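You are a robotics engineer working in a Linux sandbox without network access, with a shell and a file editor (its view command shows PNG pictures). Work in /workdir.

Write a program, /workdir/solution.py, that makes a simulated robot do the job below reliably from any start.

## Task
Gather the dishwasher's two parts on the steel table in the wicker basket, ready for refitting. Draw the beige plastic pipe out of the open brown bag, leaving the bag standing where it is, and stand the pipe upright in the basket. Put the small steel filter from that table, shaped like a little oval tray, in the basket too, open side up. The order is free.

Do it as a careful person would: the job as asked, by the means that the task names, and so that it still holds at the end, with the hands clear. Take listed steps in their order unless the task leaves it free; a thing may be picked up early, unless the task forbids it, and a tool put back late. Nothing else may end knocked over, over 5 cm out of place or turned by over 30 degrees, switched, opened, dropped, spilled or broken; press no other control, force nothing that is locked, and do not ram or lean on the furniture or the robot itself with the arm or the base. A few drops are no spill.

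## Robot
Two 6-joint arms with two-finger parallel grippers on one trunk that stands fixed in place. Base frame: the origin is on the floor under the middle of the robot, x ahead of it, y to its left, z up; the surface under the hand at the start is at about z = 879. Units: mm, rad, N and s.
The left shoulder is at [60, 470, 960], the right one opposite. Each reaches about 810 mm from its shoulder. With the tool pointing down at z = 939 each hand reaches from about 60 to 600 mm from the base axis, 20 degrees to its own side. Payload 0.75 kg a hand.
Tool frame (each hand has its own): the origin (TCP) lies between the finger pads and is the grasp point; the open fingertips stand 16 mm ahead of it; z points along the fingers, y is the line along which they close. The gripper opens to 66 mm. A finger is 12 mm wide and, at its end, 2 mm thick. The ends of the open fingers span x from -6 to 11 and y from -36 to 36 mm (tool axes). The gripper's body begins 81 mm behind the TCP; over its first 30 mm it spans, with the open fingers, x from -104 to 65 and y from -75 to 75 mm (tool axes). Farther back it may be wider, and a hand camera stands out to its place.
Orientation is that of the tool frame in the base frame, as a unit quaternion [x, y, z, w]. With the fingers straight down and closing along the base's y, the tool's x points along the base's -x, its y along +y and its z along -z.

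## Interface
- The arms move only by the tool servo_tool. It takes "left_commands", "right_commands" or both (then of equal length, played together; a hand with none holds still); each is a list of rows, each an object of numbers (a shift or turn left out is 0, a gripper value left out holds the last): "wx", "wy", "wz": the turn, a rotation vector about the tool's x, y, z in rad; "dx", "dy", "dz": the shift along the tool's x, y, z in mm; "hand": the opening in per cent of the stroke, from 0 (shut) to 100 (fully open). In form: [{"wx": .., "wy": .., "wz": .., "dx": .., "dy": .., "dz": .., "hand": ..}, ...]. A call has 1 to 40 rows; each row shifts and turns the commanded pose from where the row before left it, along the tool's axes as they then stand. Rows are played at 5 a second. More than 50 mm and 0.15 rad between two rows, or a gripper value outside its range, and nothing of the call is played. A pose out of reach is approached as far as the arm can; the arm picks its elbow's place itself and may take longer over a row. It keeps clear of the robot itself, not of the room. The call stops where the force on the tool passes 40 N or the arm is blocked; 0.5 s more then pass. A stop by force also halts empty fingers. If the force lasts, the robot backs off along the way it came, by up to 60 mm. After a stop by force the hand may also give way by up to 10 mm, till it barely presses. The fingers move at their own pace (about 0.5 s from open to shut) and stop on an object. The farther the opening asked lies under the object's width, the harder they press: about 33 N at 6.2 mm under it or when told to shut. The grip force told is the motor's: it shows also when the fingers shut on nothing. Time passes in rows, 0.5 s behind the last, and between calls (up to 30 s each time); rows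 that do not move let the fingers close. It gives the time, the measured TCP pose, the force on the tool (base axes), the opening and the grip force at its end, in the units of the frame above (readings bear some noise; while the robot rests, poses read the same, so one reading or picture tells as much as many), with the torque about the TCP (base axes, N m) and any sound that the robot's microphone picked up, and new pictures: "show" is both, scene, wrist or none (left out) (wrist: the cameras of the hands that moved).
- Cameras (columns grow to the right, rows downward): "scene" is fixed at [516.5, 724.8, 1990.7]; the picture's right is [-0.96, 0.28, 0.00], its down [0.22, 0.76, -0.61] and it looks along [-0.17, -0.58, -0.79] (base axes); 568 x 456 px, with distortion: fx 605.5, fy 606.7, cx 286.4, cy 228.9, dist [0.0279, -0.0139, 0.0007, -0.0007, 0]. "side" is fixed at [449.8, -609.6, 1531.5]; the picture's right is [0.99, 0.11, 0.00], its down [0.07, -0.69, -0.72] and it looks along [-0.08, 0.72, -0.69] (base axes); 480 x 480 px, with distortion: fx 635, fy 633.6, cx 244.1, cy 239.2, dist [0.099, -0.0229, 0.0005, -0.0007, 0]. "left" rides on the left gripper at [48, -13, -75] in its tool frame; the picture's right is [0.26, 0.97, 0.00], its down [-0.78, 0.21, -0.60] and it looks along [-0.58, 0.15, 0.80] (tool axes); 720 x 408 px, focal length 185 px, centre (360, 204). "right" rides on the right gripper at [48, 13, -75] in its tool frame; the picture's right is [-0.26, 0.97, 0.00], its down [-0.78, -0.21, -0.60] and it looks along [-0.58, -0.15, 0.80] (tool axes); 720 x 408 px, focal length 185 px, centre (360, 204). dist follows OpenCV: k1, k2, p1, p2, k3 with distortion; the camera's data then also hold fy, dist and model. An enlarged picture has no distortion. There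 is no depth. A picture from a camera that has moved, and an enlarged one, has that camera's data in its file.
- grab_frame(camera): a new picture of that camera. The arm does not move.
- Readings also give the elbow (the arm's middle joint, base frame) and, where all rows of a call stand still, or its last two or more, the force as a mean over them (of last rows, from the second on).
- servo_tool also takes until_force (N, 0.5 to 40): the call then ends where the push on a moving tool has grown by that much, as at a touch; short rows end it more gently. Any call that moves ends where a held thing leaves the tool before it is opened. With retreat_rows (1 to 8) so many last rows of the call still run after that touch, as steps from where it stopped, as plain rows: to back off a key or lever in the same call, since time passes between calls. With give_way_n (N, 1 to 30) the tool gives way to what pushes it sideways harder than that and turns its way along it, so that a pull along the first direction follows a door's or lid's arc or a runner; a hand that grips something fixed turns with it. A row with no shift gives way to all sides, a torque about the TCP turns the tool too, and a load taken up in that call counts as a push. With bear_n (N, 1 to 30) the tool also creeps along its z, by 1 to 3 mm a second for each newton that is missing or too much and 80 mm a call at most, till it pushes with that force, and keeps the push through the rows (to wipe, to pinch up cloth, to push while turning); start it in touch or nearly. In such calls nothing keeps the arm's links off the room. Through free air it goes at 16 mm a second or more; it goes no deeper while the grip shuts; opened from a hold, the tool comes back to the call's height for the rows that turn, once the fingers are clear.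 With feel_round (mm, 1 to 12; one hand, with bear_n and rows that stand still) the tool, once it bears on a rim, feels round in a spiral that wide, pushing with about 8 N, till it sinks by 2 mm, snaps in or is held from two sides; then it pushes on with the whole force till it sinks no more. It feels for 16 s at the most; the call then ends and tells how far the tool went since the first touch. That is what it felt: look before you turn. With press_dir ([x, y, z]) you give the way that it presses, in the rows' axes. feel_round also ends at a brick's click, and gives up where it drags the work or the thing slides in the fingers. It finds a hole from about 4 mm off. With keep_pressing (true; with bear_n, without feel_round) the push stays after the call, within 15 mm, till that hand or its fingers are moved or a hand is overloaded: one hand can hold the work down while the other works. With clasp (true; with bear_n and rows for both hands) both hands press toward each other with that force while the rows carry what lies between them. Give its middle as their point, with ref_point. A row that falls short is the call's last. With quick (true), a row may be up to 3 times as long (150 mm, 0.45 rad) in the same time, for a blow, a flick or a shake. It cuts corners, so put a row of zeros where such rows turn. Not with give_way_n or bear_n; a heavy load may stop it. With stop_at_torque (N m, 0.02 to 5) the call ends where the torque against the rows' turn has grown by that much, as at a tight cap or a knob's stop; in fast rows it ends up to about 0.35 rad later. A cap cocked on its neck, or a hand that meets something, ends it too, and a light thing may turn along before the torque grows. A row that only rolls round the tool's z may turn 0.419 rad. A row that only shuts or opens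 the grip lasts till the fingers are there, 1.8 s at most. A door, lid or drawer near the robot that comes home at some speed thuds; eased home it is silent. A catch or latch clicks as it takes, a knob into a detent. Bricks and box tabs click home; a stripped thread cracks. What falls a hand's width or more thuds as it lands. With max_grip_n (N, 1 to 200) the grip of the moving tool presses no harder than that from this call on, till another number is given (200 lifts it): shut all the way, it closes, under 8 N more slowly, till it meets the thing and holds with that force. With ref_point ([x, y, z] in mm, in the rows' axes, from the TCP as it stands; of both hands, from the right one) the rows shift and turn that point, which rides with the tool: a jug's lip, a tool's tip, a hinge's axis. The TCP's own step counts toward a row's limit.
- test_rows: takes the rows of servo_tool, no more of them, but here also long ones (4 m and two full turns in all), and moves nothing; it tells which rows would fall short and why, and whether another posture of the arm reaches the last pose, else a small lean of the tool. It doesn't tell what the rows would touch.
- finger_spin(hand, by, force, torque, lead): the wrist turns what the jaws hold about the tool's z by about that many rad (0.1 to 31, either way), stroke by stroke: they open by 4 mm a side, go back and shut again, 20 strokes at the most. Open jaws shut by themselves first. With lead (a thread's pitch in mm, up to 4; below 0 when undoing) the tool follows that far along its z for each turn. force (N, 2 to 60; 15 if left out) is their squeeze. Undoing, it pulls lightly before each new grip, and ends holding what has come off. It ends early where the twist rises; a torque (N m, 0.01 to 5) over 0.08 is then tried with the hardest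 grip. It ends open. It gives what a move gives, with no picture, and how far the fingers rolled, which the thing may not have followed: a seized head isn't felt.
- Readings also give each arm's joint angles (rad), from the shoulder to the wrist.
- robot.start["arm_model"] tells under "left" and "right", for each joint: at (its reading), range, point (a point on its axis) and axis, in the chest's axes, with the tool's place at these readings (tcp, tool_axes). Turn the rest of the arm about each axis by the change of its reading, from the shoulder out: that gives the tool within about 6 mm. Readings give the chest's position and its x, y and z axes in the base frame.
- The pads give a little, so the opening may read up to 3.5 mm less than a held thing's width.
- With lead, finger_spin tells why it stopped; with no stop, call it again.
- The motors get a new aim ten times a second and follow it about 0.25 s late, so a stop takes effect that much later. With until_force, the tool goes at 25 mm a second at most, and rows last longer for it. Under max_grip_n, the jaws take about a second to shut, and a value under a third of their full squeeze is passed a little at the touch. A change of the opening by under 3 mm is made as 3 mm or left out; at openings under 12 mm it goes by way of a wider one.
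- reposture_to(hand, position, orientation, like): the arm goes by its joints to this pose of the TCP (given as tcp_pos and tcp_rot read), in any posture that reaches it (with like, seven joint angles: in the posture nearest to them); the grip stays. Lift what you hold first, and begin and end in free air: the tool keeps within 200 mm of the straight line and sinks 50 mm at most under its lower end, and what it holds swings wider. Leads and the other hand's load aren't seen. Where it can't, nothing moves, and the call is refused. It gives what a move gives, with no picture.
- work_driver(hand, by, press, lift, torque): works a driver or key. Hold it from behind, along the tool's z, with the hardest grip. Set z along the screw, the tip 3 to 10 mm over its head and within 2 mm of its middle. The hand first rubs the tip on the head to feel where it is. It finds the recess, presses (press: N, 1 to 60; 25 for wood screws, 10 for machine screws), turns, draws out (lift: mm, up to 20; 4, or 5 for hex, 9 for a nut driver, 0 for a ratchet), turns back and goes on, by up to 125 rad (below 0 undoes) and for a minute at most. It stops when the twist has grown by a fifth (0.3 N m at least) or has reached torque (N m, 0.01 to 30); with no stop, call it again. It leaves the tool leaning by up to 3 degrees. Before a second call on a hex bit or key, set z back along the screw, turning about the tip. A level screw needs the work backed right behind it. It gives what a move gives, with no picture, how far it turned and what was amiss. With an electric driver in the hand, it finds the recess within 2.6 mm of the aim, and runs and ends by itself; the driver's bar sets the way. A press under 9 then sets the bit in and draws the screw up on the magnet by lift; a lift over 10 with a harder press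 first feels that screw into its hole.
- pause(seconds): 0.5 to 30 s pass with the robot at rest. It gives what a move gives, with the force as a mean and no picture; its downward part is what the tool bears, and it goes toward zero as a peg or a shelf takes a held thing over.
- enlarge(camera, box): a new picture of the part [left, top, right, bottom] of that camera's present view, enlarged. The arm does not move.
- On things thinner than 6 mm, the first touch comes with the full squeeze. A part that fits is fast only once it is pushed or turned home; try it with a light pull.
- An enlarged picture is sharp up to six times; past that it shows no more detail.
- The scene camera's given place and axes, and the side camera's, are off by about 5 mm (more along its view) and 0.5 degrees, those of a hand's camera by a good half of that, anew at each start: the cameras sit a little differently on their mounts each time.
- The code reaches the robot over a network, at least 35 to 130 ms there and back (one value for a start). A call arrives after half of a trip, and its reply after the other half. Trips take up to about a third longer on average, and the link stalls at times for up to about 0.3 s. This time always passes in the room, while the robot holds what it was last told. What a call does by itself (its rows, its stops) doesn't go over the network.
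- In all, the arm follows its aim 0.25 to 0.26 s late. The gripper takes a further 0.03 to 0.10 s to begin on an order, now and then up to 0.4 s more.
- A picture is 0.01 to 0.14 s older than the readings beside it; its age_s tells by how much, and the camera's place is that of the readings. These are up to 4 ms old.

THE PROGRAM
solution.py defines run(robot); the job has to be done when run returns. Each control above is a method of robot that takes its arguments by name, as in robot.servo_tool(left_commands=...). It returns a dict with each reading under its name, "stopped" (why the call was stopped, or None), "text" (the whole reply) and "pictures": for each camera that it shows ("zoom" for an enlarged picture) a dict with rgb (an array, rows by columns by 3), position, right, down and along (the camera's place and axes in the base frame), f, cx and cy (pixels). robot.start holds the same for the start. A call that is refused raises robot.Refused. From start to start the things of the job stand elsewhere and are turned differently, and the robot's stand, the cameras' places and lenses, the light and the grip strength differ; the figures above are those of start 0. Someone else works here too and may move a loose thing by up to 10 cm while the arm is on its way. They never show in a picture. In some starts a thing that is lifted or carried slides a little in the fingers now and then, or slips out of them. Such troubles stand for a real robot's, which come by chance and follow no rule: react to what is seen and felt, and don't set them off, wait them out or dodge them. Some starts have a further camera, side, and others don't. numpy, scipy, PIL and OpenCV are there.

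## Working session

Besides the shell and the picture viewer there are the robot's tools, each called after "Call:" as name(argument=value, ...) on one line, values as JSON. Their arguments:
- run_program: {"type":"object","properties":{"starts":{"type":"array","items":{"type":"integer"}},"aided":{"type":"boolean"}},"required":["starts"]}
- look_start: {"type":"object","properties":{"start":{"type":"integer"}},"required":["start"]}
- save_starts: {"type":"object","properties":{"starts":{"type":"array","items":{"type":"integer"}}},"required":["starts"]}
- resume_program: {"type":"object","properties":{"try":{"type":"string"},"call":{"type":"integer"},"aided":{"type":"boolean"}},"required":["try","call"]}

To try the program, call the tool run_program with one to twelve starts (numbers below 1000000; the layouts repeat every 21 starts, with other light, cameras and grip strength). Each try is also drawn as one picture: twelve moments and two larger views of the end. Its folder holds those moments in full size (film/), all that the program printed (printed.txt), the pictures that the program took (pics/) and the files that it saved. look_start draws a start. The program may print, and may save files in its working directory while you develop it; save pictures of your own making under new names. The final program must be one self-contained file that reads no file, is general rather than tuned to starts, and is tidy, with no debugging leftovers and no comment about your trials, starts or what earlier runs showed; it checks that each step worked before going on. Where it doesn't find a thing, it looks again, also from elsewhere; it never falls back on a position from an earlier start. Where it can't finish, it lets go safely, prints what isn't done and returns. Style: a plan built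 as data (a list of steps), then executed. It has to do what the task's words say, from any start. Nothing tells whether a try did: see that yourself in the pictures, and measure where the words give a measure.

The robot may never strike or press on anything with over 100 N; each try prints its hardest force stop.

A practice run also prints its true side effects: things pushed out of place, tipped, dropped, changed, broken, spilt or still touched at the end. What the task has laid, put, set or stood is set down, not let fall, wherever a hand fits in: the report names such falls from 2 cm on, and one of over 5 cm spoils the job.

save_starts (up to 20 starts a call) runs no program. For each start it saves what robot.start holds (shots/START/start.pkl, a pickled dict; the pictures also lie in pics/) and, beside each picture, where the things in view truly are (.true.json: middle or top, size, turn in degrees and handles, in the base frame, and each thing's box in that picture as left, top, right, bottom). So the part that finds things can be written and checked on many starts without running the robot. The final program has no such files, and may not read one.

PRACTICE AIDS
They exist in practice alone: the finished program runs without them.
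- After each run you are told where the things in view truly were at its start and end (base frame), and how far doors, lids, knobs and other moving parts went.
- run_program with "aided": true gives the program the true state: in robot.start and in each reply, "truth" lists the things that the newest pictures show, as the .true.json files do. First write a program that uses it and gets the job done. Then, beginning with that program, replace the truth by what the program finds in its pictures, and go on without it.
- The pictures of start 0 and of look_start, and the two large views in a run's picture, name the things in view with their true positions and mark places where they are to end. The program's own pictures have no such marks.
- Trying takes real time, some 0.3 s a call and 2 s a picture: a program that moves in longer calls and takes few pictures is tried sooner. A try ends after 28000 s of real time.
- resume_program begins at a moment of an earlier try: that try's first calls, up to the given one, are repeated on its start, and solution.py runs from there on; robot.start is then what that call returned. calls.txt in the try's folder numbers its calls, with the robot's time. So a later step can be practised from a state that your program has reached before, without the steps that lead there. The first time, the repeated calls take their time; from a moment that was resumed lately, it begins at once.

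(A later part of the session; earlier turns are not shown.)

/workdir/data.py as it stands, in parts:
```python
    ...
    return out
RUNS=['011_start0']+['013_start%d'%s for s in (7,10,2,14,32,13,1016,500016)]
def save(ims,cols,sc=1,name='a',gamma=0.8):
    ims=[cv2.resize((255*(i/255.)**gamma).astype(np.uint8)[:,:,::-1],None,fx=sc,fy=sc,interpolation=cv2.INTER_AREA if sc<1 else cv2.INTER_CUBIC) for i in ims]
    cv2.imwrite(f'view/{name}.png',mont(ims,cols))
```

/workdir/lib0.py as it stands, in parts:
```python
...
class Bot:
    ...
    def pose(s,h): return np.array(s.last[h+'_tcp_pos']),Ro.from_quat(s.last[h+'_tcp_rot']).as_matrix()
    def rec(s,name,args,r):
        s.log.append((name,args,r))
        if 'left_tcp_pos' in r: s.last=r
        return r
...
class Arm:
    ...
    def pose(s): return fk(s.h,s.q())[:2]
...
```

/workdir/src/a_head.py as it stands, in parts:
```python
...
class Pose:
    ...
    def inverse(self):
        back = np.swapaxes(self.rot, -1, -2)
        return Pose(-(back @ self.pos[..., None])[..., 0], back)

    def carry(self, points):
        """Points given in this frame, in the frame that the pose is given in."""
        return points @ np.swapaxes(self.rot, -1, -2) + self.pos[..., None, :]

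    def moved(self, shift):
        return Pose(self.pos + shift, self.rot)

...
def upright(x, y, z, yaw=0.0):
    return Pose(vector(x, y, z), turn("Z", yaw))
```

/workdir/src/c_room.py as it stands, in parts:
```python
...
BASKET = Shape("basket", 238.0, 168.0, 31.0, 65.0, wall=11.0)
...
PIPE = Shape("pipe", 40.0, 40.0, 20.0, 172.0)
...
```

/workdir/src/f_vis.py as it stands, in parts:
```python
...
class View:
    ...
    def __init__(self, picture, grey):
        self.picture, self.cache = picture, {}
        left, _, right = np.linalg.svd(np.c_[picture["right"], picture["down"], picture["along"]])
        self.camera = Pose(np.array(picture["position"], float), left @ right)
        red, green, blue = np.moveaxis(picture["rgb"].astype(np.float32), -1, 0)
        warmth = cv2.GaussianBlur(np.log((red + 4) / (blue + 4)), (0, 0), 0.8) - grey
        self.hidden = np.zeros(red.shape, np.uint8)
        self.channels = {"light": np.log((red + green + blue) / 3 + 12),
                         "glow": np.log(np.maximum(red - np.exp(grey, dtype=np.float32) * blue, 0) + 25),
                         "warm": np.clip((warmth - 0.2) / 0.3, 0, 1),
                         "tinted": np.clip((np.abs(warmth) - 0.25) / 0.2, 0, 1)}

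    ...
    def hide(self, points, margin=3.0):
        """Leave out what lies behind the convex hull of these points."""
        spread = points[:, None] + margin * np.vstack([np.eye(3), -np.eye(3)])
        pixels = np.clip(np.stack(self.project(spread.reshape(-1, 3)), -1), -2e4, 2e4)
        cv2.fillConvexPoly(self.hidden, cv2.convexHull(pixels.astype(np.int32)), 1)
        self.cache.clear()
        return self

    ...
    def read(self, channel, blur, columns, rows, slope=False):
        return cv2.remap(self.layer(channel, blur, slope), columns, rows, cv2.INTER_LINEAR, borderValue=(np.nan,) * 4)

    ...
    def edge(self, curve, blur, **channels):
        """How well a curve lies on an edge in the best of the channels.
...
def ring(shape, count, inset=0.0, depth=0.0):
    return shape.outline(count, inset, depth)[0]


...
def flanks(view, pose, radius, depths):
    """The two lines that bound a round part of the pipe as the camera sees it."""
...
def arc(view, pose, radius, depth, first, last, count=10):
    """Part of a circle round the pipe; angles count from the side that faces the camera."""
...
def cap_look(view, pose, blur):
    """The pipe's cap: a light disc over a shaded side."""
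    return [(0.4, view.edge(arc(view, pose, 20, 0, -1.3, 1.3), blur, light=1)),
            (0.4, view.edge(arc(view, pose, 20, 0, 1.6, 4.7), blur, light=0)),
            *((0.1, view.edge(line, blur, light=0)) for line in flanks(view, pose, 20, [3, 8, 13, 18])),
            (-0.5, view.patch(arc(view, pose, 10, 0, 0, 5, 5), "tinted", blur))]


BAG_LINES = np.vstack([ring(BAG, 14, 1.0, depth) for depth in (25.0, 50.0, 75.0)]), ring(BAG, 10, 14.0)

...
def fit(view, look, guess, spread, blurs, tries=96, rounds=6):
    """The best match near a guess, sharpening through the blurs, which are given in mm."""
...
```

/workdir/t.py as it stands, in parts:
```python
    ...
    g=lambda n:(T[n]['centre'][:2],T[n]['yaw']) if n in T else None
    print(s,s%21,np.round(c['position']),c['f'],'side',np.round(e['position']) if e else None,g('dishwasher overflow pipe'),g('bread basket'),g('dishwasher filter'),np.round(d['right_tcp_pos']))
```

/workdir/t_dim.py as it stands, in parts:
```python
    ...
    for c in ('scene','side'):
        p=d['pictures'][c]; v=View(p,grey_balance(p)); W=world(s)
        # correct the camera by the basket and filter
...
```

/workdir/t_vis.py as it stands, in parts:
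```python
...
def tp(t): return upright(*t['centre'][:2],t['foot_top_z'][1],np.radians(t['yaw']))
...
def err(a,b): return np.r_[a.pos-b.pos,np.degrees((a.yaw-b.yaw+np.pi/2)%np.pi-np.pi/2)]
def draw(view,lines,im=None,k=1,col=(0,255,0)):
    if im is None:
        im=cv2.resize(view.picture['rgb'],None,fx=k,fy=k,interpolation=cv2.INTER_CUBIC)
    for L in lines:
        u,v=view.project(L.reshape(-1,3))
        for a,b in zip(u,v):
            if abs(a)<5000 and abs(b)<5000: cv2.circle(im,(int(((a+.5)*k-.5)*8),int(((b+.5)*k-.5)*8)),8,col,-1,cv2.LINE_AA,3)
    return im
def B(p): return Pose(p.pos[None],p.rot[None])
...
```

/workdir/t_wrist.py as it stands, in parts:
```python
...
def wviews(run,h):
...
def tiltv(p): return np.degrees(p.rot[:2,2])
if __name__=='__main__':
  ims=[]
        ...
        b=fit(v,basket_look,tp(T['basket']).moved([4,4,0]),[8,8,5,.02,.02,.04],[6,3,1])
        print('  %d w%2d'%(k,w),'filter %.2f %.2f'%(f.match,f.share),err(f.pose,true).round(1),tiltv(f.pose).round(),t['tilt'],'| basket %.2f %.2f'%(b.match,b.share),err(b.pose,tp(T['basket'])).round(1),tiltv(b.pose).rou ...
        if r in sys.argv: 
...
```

View /workdir/view/a.png

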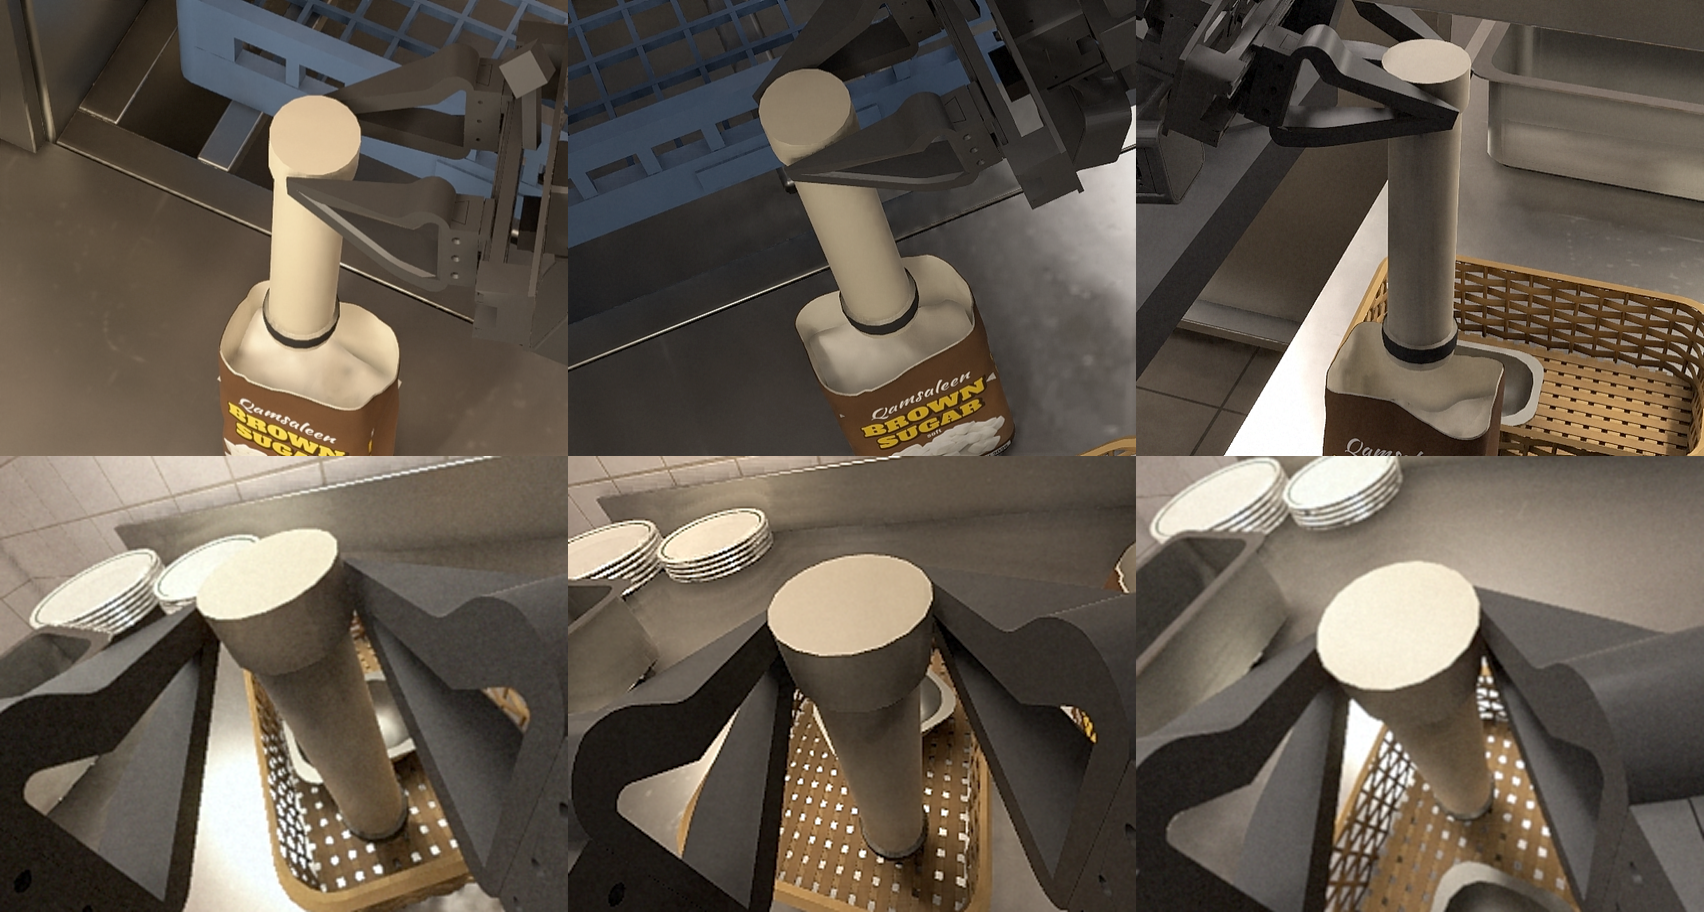

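```bash
cd /workdir && python3 - <<'EOF'
s=open('src/f_vis.py').read()
a=s.index('BAG_LINES =')
s=s[:a]+'''def pipe_look(view, pose, blur):
    """The whole pipe: cap, shaft and the black ring near its foot."""
    shaft = flanks(view, pose, 17, np.linspace(30, 155, 14))
    return ([(0.4 * weight, cue) for weight, cue in cap_look(view, pose, blur)] +
            [(0.22, view.edge(line, blur, light=0, glow=-1)) for line in shaft] +
            [(0.16, view.edge(arc(view, pose, 19.5, RING_DEPTH, -1.3, 1.3), blur, light=1))])


RING_DEPTH = 160.0
'''+s[a:]
open('src/f_vis.py','w').write(s)
EOF
cat > t_pipe.py <<'EOF'
from t_wrist import *
def pipe_lines(v,p):
    p=B(p); return [arc(v,p,20,0,0,6.1,24),*flanks(v,p,20,[5,12,19]),*flanks(v,p,17,np.linspace(30,155,10)),arc(v,p,19.5,RING_DEPTH,-1.3,1.3)]
if __name__=='__main__':
  ims=[]; prof=[]
  for r in RUNS[:]:
    if r in ('013_start13','013_start7','011_start0'): continue
    print(r)
    for k,(v,tool,T,w) in enumerate(wviews(r,'right')):
        if k in (3,5,8): continue
        t=T['pipe']; true=upright(*t['centre'][:2],t['centre'][2]+86); g=true.moved([4,-4,3])
        if k<4: f=fit(v,cap_look,g,[8,8,6,.01,.01,0],[4,2,.5])
        else: f=fit(v,pipe_look,g,[6,6,6,.05,.05,0],[4,2,.5])
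        mid=f.pose.pos-86*f.pose.rot[:,2]
        if k>=4: prof.append([np.nan_to_num(v.edge(arc(v,B(f.pose),19.5,d,-1.2,1.2),1,light=1)).mean() for d in range(146,176,3)])
        if k>=4:
            vb=wviews(r,'right')[k][0] if 0 else v
            keep=v.hidden.copy(); v.hide(f.pose.carry(np.vstack([ring(PIPE,12),ring(PIPE,12,0,172)])))
        b=fit(v,basket_look,tp(T['basket']).moved([4,4,0]),[6,6,5,.01,.01,.02],[5,2.5,1])
        print('  %d w%2d'%(k,w),'pipe %.2f %.2f'%(f.match,f.share),(mid-t['centre']).round(1),tiltv(f.pose).round(1),t['tilt'],'inhand',(tool.inverse()@f.pose).pos.round(),'| basket %.2f %.2f'%(b.match,b.share),err(b.pose,tp(T['basket'])).round(1))
        if r in sys.argv: 
            im=draw(v,pipe_lines(v,f.pose)+[b.pose.carry(ring(BASKET,64))]); ims.append(im[60:,160:560])
  print(np.mean(prof,0))
  if ims: save(ims,5,0.9)
EOF
python3 t_pipe.py 013_start2 013_start10
```

```text
013_start10
  0 w66 pipe 0.87 1.00 [ 9.7 -6.5  3.6] [-0.1  0.3] 0 inhand [-51.  10. 121.] | basket 0.72 0.58 [ 9.6 -6.2  0.1 -0.8]
  1 w66 pipe 0.88 1.00 [11.3 -6.   3.7] [-0.5  0.2] 0 inhand [ 2.  9. 74.] | basket 0.63 0.58 [ 9.3 -6.   2.2  0.1]
  2 w66 pipe 0.83 0.93 [11.7 -6.   3.4] [-0.4 -0.2] 0 inhand [17.  9.  8.] | basket 0.59 0.50 [14.9 -0.6  3.1 -0.5]
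  4 w40 pipe 0.46 0.87 [10.4  1.1 -3.4] [-1.6 -1.3] 3 inhand [15. -1. 10.] | basket 0.72 0.27 [ 7.5 -5.8 -2.4 -0.4]
  6 w40 pipe 0.46 0.80 [13.8  2.  -6.2] [-2.3 -1.8] 3 inhand [15.  1. 11.] | basket 0.82 0.24 [11.8 -8.1 -2.2  0.3]
  7 w40 pipe 0.33 0.86 [-4.9  6.3  6. ] [ 2.6 -8.5] 3 inhand [22. -2. -2.] | basket 0.70 0.12 [12.4 -5.8 -6.3  0.5]
  9 w66 pipe 0.58 1.00 [12.6 -5.1  1.5] [-0.4  0.3] 0 inhand [-1. 15. 78.] | basket 0.81 0.45 [13.8 -3.4 -2.6  0.9]
013_start2
  0 w65 pipe 0.81 1.00 [-7.7  1.3 -1. ] [-0.1  0.2] 0 inhand [-60.  -7. 113.] | basket 0.76 0.40 [-5.9  1.9 -5.3  0.4]
  1 w65 pipe 0.85 1.00 [-6.6  1.5 -2. ] [-0.4 -0. ] 0 inhand [-8. -3. 61.] | basket 0.56 0.27 [ 4.4 -9.7 -4.4 -0.7]
  2 w65 pipe 0.81 0.92 [-7.   1.5 -1.8] [-0. -0.] 0 inhand [ 6. -1. -7.] | basket 0.27 0.04 [ 9.7 -1.4 -2.2  0.4]
  4 w36 pipe 0.71 0.72 [-5.5  1.4  1.5] [ 1.  -1.5] 1 inhand [ 7.  1. -6.] | basket 0.78 0.16 [ 7.3  5.5 -1.5 -0.2]
  6 w36 pipe 0.62 0.74 [-5.6  2.8 -0.1] [-0.3 -2. ] 1 inhand [ 7.  1. -7.] | basket 0.90 0.20 [-6.4 -1.2  0.2  0. ]
  7 w36 pipe 0.58 0.74 [-6.   2.6 -2.2] [ 0.7 -1.3] 1 inhand [ 6.  1. -6.] | basket 0.91 0.17 [-5.6 -5.  -2.   0.4]
  9 w65 pipe 0.66 1.00 [-5.4  2.6 -3. ] [-0.8 -0.6] 0 inhand [-10.  -4.  64.] | basket 0.82 0.69 [-7.2  1.  -5.5 -0.1]
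013_start14
  0 w66 pipe 0.89 1.00 [-0.3  3.4  0.7] [ 0.1 -0. ] 0 inhand [-51. -12. 114.] | basket 0.75 0.38 [ 1.7  3.5 -1.8  0.4]
  1 w66 pipe 0.91 1.00 [-0.3  2.1  1.8] [-0.1  0.1] 0 inhand [-2. -4. 66.] | basket 0.74 0.31 [ 1.5  2.1 -0.4  0.5]
  2 w66 pipe 0.93 0.86 [-0.5  3.7  1.4] [-0.2 -0.3] 0 inhand [13. -1. -2.] | basket 0.33 0.23 [ 2.  -9.4 -6.2  0.2]
  4 w37 pipe 0.56 0.76 [0.4 1.6 2.3] [-1.  -1.5] 2 inhand [13.  3. -3.] | basket 0.82 0.22 [ 1.   2.  -3.1 -0.2]
  6 w37 pipe 0.68 0.76 [-0.8  2.5  1.2] [-0.  -1.6] 2 inhand [13.  3. -3.] | basket 0.90 0.21 [-1.7  3.9 -1.9 -0.7]
  7 w37 pipe 0.68 0.76 [-0.9  2.5  1.3] [-0.1 -1.8] 2 inhand [13.  4. -2.] | basket 0.83 0.13 [-2.   2.1 -2.5 -0.5]
  9 w65 pipe 0.68 1.00 [0.6 2.8 1. ] [-0.3 -0.2] 0 inhand [-1. -3. 68.] | basket 0.84 0.52 [-1.8  2.8 -1.8  0.1]
013_start32
  0 w66 pipe 0.80 1.00 [ 4.5 -7.4  2.7] [-0.1  0.3] 0 inhand [-48.   4. 126.] | basket 0.89 0.53 [ 3.5 -5.9 -2.3  0. ]
  1 w66 pipe 0.83 1.00 [ 3.4 -6.4  4.7] [-0.1  0.2] 0 inhand [ 3.  5. 70.] | basket 0.92 0.32 [ 3.5 -5.7 -2.7  0.7]
  2 w66 pipe 0.85 1.00 [ 4.4 -6.4  4. ] [-0.1  0.1] 0 inhand [16.  4.  2.] | basket 0.72 0.16 [ 7.5 -7.2  1.3  0.6]
  4 w38 pipe 0.68 0.81 [ 5.5 -5.1  0.7] [-1.   0.9] 1 inhand [16.  1.  3.] | basket 0.92 0.28 [ 0.3 -5.3 -5.9  0.6]
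  6 w38 pipe 0.63 0.79 [10.2 -3.9  0.1] [-2.1 -0. ] 1 inhand [16.  1.  3.] | basket 0.89 0.27 [ 8.7 -8.2 -4.2  0.6]
  7 w38 pipe 0.56 0.79 [ 9.3 -5.2  2.4] [-1.   0.6] 1 inhand [16.  1.  2.] | basket 0.95 0.24 [ 7.4 -2.6  1.1 -0.2]
  9 w66 pipe 0.60 1.00 [10.  -5.4  2.1] [-0.4 -0.3] 0 inhand [ 1.  5. 74.] | basket 0.81 0.65 [ 8.5 -6.3 -0.8  0.2]
013_start1016
  0 w66 pipe 0.79 1.00 [-2.9  6.9  0.9] [-0.3 -0. ] 0 inhand [-50. -11. 118.] | basket 0.80 0.54 [-3.   7.2 -1.7 -0.4]
  1 w66 pipe 0.83 1.00 [-2.9  6.4  1.4] [-0.1  0.1] 0 inhand [-4. -9. 63.] | basket 0.57 0.59 [-1.3  5.9 -1.7 -1.3]
  2 w66 pipe 0.82 0.75 [-3.3  7.8  0.3] [ 0.1 -0.1] 0 inhand [11. -9. -5.] | basket 0.44 0.52 [-4.8  9.1 -2.5  0.6]
  4 w36 pipe 0.64 0.79 [-1.   5.4 -0.1] [-1.2 -3.7] 3 inhand [11. -2. -6.] | basket 0.79 0.22 [-2.5  3.7 -1.5  0.3]
  6 w36 pipe 0.52 0.78 [ 6.7  9.6 -4.2] [-5.8 -5.5] 3 inhand [ 8. -3. -3.] | basket 0.85 0.16 [ 2.7  0.6 -0.9 -0.4]
  7 w36 pipe 0.57 0.79 [-2.8  7.1 -2.1] [-0.4 -4.2] 3 inhand [11. -2. -6.] | basket 0.35 0.06 [ 4.3  0.5 -1.  -0.1]
  9 w65 pipe 0.58 1.00 [-3.2  6.3 -1.4] [-0.7  0. ] 0 inhand [ -8. -12.  68.] | basket 0.80 0.40 [-3.3  5.7 -7.7 -0.3]
013_start500016
  0 w65 pipe 0.71 1.00 [ 2.  -2.7  2.2] [-0.2 -0.1] 0 inhand [-48.  -1. 124.] | basket 0.85 0.53 [ 2.9 -3.2 -1.8 -0.1]
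  1 w65 pipe 0.83 1.00 [ 1.7 -1.4  0.9] [ 0. -0.] 0 inhand [ 1.  1. 67.] | basket 0.79 0.39 [ 2.9 -0.6 -1.6 -0.2]
  2 w65 pipe 0.87 1.00 [ 2.7 -1.7  0.1] [-0.2  0.4] 0 inhand [11.  0.  0.] | basket 0.69 0.22 [ 7.8  2.3 -3.9 -0.2]
  4 w37 pipe 0.56 0.75 [ 6.2 -2.1 -3. ] [-0.7 -0.9] 0 inhand [9. 1. 3.] | basket 0.83 0.29 [ 5.3 -2.8 -5.6  0.5]
  6 w37 pipe 0.65 0.74 [ 5.4  1.4 -1.2] [-1.2 -1.2] 1 inhand [10.  1.  1.] | basket 0.87 0.26 [ 3.2  0.3 -6.7  0. ]
  7 w37 pipe 0.45 0.77 [ 8.2  4.8 -2.8] [-2.3 -2.6] 0 inhand [10.  1.  3.] | basket 0.94 0.33 [ 3.2 -0.6 -3.8  0.2]
  9 w65 pipe 0.54 1.00 [ 9.4  2.7 -3.2] [-1.9 -0.8] 0 inhand [-7. -0. 75.] | basket 0.82 0.64 [ 4.7  0.1 -4.9  0.7]
[ 0.04  0.09  0.15  0.21  0.3   0.34  0.28  0.15  0.04 -0.02]
```

View /workdir/view/a.png

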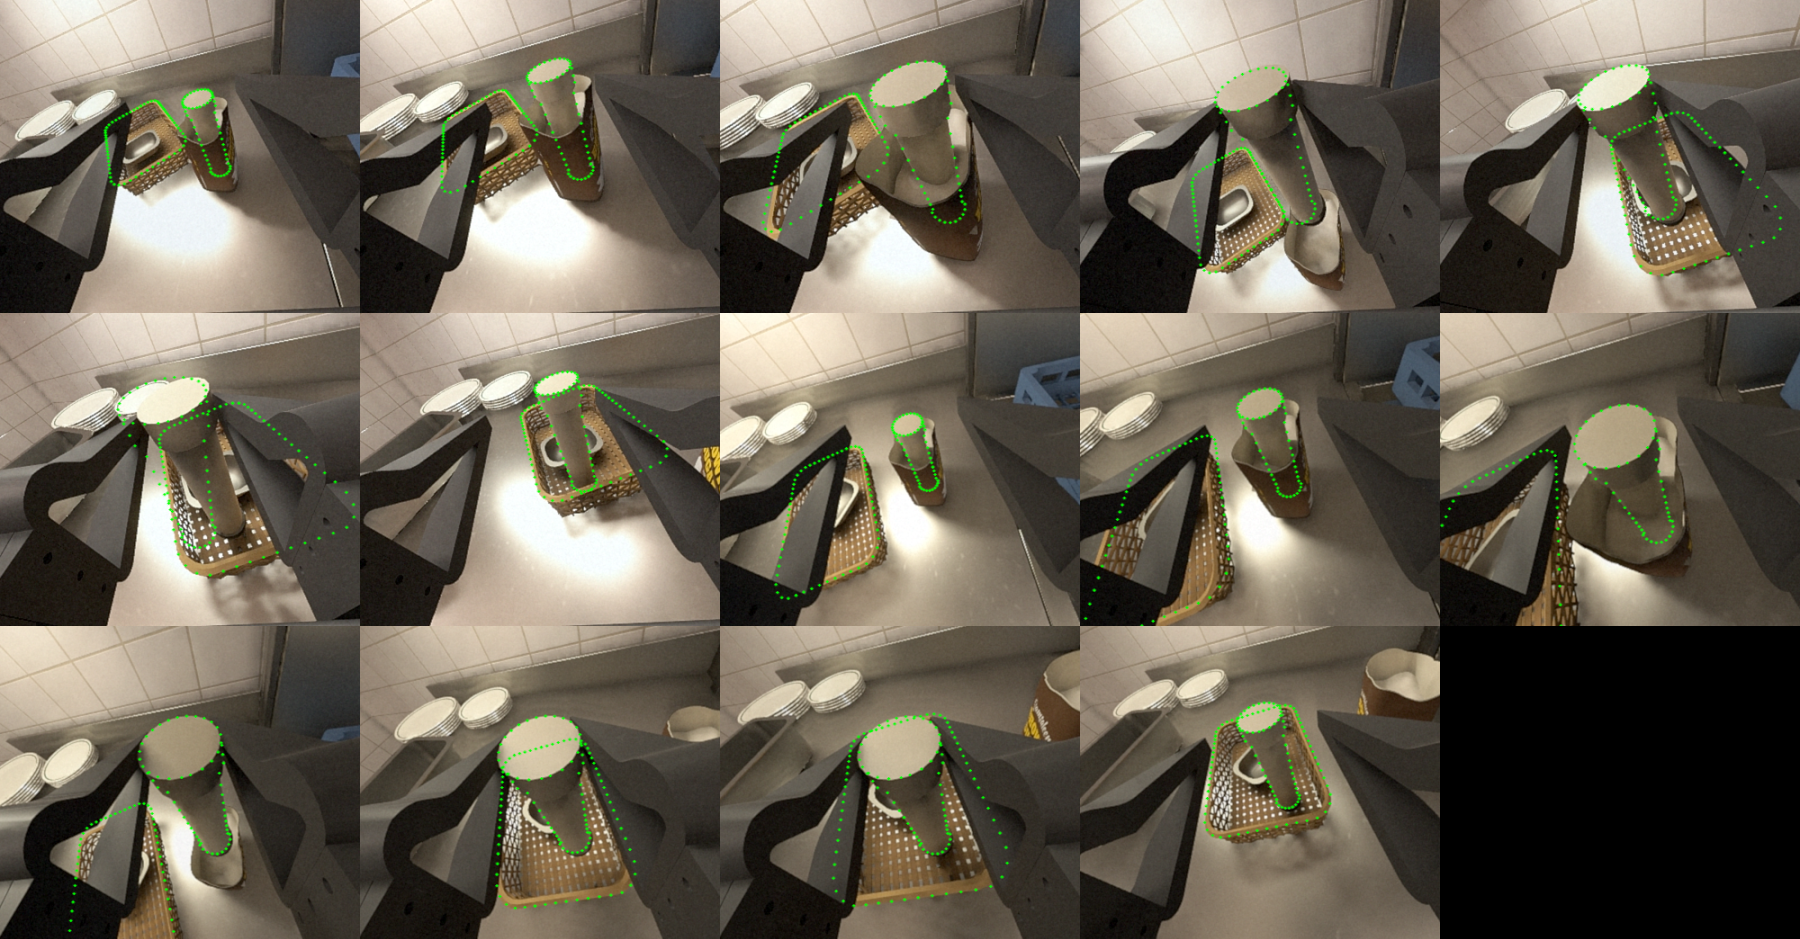

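```bash
cd /workdir && python3 - <<'EOF'
import pickle,glob,collections,re
C=collections.Counter()
for f in glob.glob('runs/01*/log.pkl'):
    for n,kw,r in pickle.load(open(f,'rb')):
        if r.get('stopped') or 'short' in r.get('text',''): C[n,re.sub(r'[\d.]+','#',str(r.get('stopped')))]+=1
for k,v in C.items(): print(v,k)
L=pickle.load(open('runs/013_start7/log.pkl','rb'))
for n,kw,r in L:
    if r.get('stopped') and 'left the tool' in r['stopped']: print({k:v for k,v in r.items() if k not in ('truth','text','pictures') and 'left' not in k}); print(r['text'][:300])
for n,kw,r in L:
    if n=='enlarge': print(kw,{k:(v if k!='rgb' else v.shape) for k,v in r['pictures']['zoom'].items()}); break
print({k:(v if k!='rgb' else v.shape) for k,v in L[0][2]['pictures']['scene'].items()})
import numpy as np
P=[];Q=[]
for f in glob.glob('shots/*/start.pkl'):
    d=pickle.load(open(f,'rb')); P.append(d['pictures']['scene']['position']); Q.append(list(d['right_tcp_pos'])+list(d['left_tcp_pos']))
print(np.percentile(P,[0,5,25,50,75,95,100],axis=0).round()); print(np.unique((np.array(Q)/40).round()*40,axis=0))
EOF
```

```text
12 ('servo_tool', 'stopped in row # (left hand): the force on the tool passed its limit at # N (the readings are from after the stop); the commanded pose is now the measured one')
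1 ('servo_tool', 'stopped in row # (right hand): the held thing left the tool; the commanded pose is now the measured one')
1 ('reposture_to', 'stopped (left hand): the force on the tool passed its limit at # N (the readings are from after the stop); the commanded pose is now the measured one')
{'stopped': 'stopped in row 6 (right hand): the held thing left the tool; the commanded pose is now the measured one', 'time': 83.7, 'right_tcp_pos': [695.7, -99.8, 1088.8], 'right_tcp_rot': [0.716, 0.103, 0.683, -0.101], 'right_wrist_force': [-0.3, 0.1, -1.7], 'right_torque': [-0.04, -0.08, -0.11], 'right_width': 0.0, 'right_grasp_force': 0.1, 'right_joint angles': [0.614, 0.744, 0.0, 0.972, -1.857, 0.339, -1.25], 'right_elbow': [262.0, -328.0, 1141.1], "right joints allow a turn about the tool's z of": [4.189, -1.745], 'chest position': [-0.0, -0.0, 960.1], 'chest axes': [[1.0, 0.0, 0.0], [0.0, 1.0, 0.0], [0.0, 0.0, 1.0]], 'stops so far': '1, the hardest at 40 N', 'stopped in row 6 (right hand)': 'the held thing left the tool; the commanded pose is now the measured one'}
time: 83.7
left_tcp_pos: [289.1, 706.1, 1089.1]
left_tcp_rot: [-0.353, 0.836, 0.163, 0.388]
left_wrist_force: [0.7, 0.6, 3.4]
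left_torque: [-0.45, 0.3, 0.02]
left_width: 20.3
left_grasp_force: 0.1
left_joint angles: [-0.803, -0.607, 0.0, 2.251, 0.009, 0.632, -0.01]
left_elbow: [-24.9, 381.8, 1240.0]
{'camera': 'scene', 'box': [178, 288, 259, 368]} {'position': array([  78.1,  462.4, 2164.5]), 'right': array([-0.6571, -0.7538,  0.    ]), 'down': array([-0.6493,  0.5659, -0.5081]), 'along': array([ 0.383 , -0.3339, -0.8613]), 'f': 3444.5, 'cx': 669.5, 'cy': -335.2, 'age_s': 0.042, 'rgb': (453, 568, 3)}
{'position': array([  78.1,  462.4, 2164.5]), 'right': array([-0.6571, -0.7538,  0.    ]), 'down': array([-0.6493,  0.5659, -0.5081]), 'along': array([ 0.383 , -0.3339, -0.8613]), 'f': 605.5, 'cx': 286.4, 'cy': 228.9, 'fy': 606.7, 'dist': array([ 0.0279, -0.0139,  0.0007, -0.0007,  0.    ]), 'model': 'radial', 'age_s': 0.021, 'rgb': (456, 568, 3)}
[[ -369. -1082.  1460.]
 [ -111.   161.  1596.]
 [  181.   438.  1703.]
 [  412.   505.  1797.]
 [  578.   653.  1922.]
 [  677.   869.  2157.]
 [  717.  1001.  2266.]]
[[ 200. -720. 1120.  280.  120. 1120.]
 [ 200. -680. 1120.  240.  120. 1160.]
 [ 200. -680. 1120.  280.   80. 1120.]
 [ 200. -680. 1120.  280.  120. 1120.]
 [ 200. -680. 1120.  280.  120. 1160.]
 [ 200. -680. 1120.  280.  200. 1160.]
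 [ 200. -680. 1120.  320.  160. 1160.]
 [ 200. -680. 1120.  320.  200. 1160.]
 [ 240. -680. 1120.  240.  120. 1160.]
 [ 240. -680. 1120.  280.  200. 1160.]
 [ 240. -680. 1120.  320.  160. 1160.]
 [ 240. -680. 1120.  320.  200. 1160.]
 [ 280. -120. 1120.  280.  120. 1120.]
 [ 280. -120. 1120.  320.  160. 1160.]
 [ 280. -120. 1160.  240.  120. 1120.]
 [ 280. -120. 1160.  280.  120. 1120.]
 [ 280. -120. 1160.  280.  120. 1160.]
 [ 280.  -80. 1120.  240.  120. 1160.]
 [ 280.  -80. 1120.  280.  200. 1160.]
 [ 280.  -80. 1120.  320.  160. 1160.]
 [ 280.  -80. 1160.  280.  120. 1120.]
 [ 280.  -80. 1160.  280.  120. 1160.]
 [ 280.  -80. 1160.  280.  200. 1160.]
 [ 280.  -80. 1160.  320.  200. 1160.]
 [ 280.  -40. 1120.  280.  120. 1160.]
 [ 280.  -40. 1120.  280.  200. 1160.]
 [ 400. -800. 1120.  280.   80. 1120.]
 [ 400. -800. 1120.  280.  120. 1120.]
 [ 400. -800. 1120.  280.  120. 1160.]
 [ 400. -760. 1120.  240.  120. 1160.]
 [ 400. -760. 1120.  280.  120. 1160.]
 [ 400. -480. 1040.  240.  120. 1160.]
 [ 400. -480. 1040.  280.  200. 1160.]
 [ 400. -480. 1040.  280.  240. 1160.]
 [ 400. -480. 1040.  320.  200. 1160.]
 [ 440. -760. 1120.  240.  120. 1160.]
 [ 440. -760. 1120.  280.  120. 1160.]
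 [ 440. -760. 1120.  280.  200. 1160.]
 [ 440. -760. 1120.  320.  160. 1160.]
 [ 440. -760. 1120.  320.  200. 1160.]
 [ 440. -720. 1120.  240.  120. 1160.]
 [ 440. -720. 1120.  280.  200. 1160.]
 [ 440. -720. 1120.  320.  160. 1160.]
 [ 480. -760. 1120.  240.  120. 1160.]
 [ 480. -680. 1120.  280.  200. 1160.]]
```

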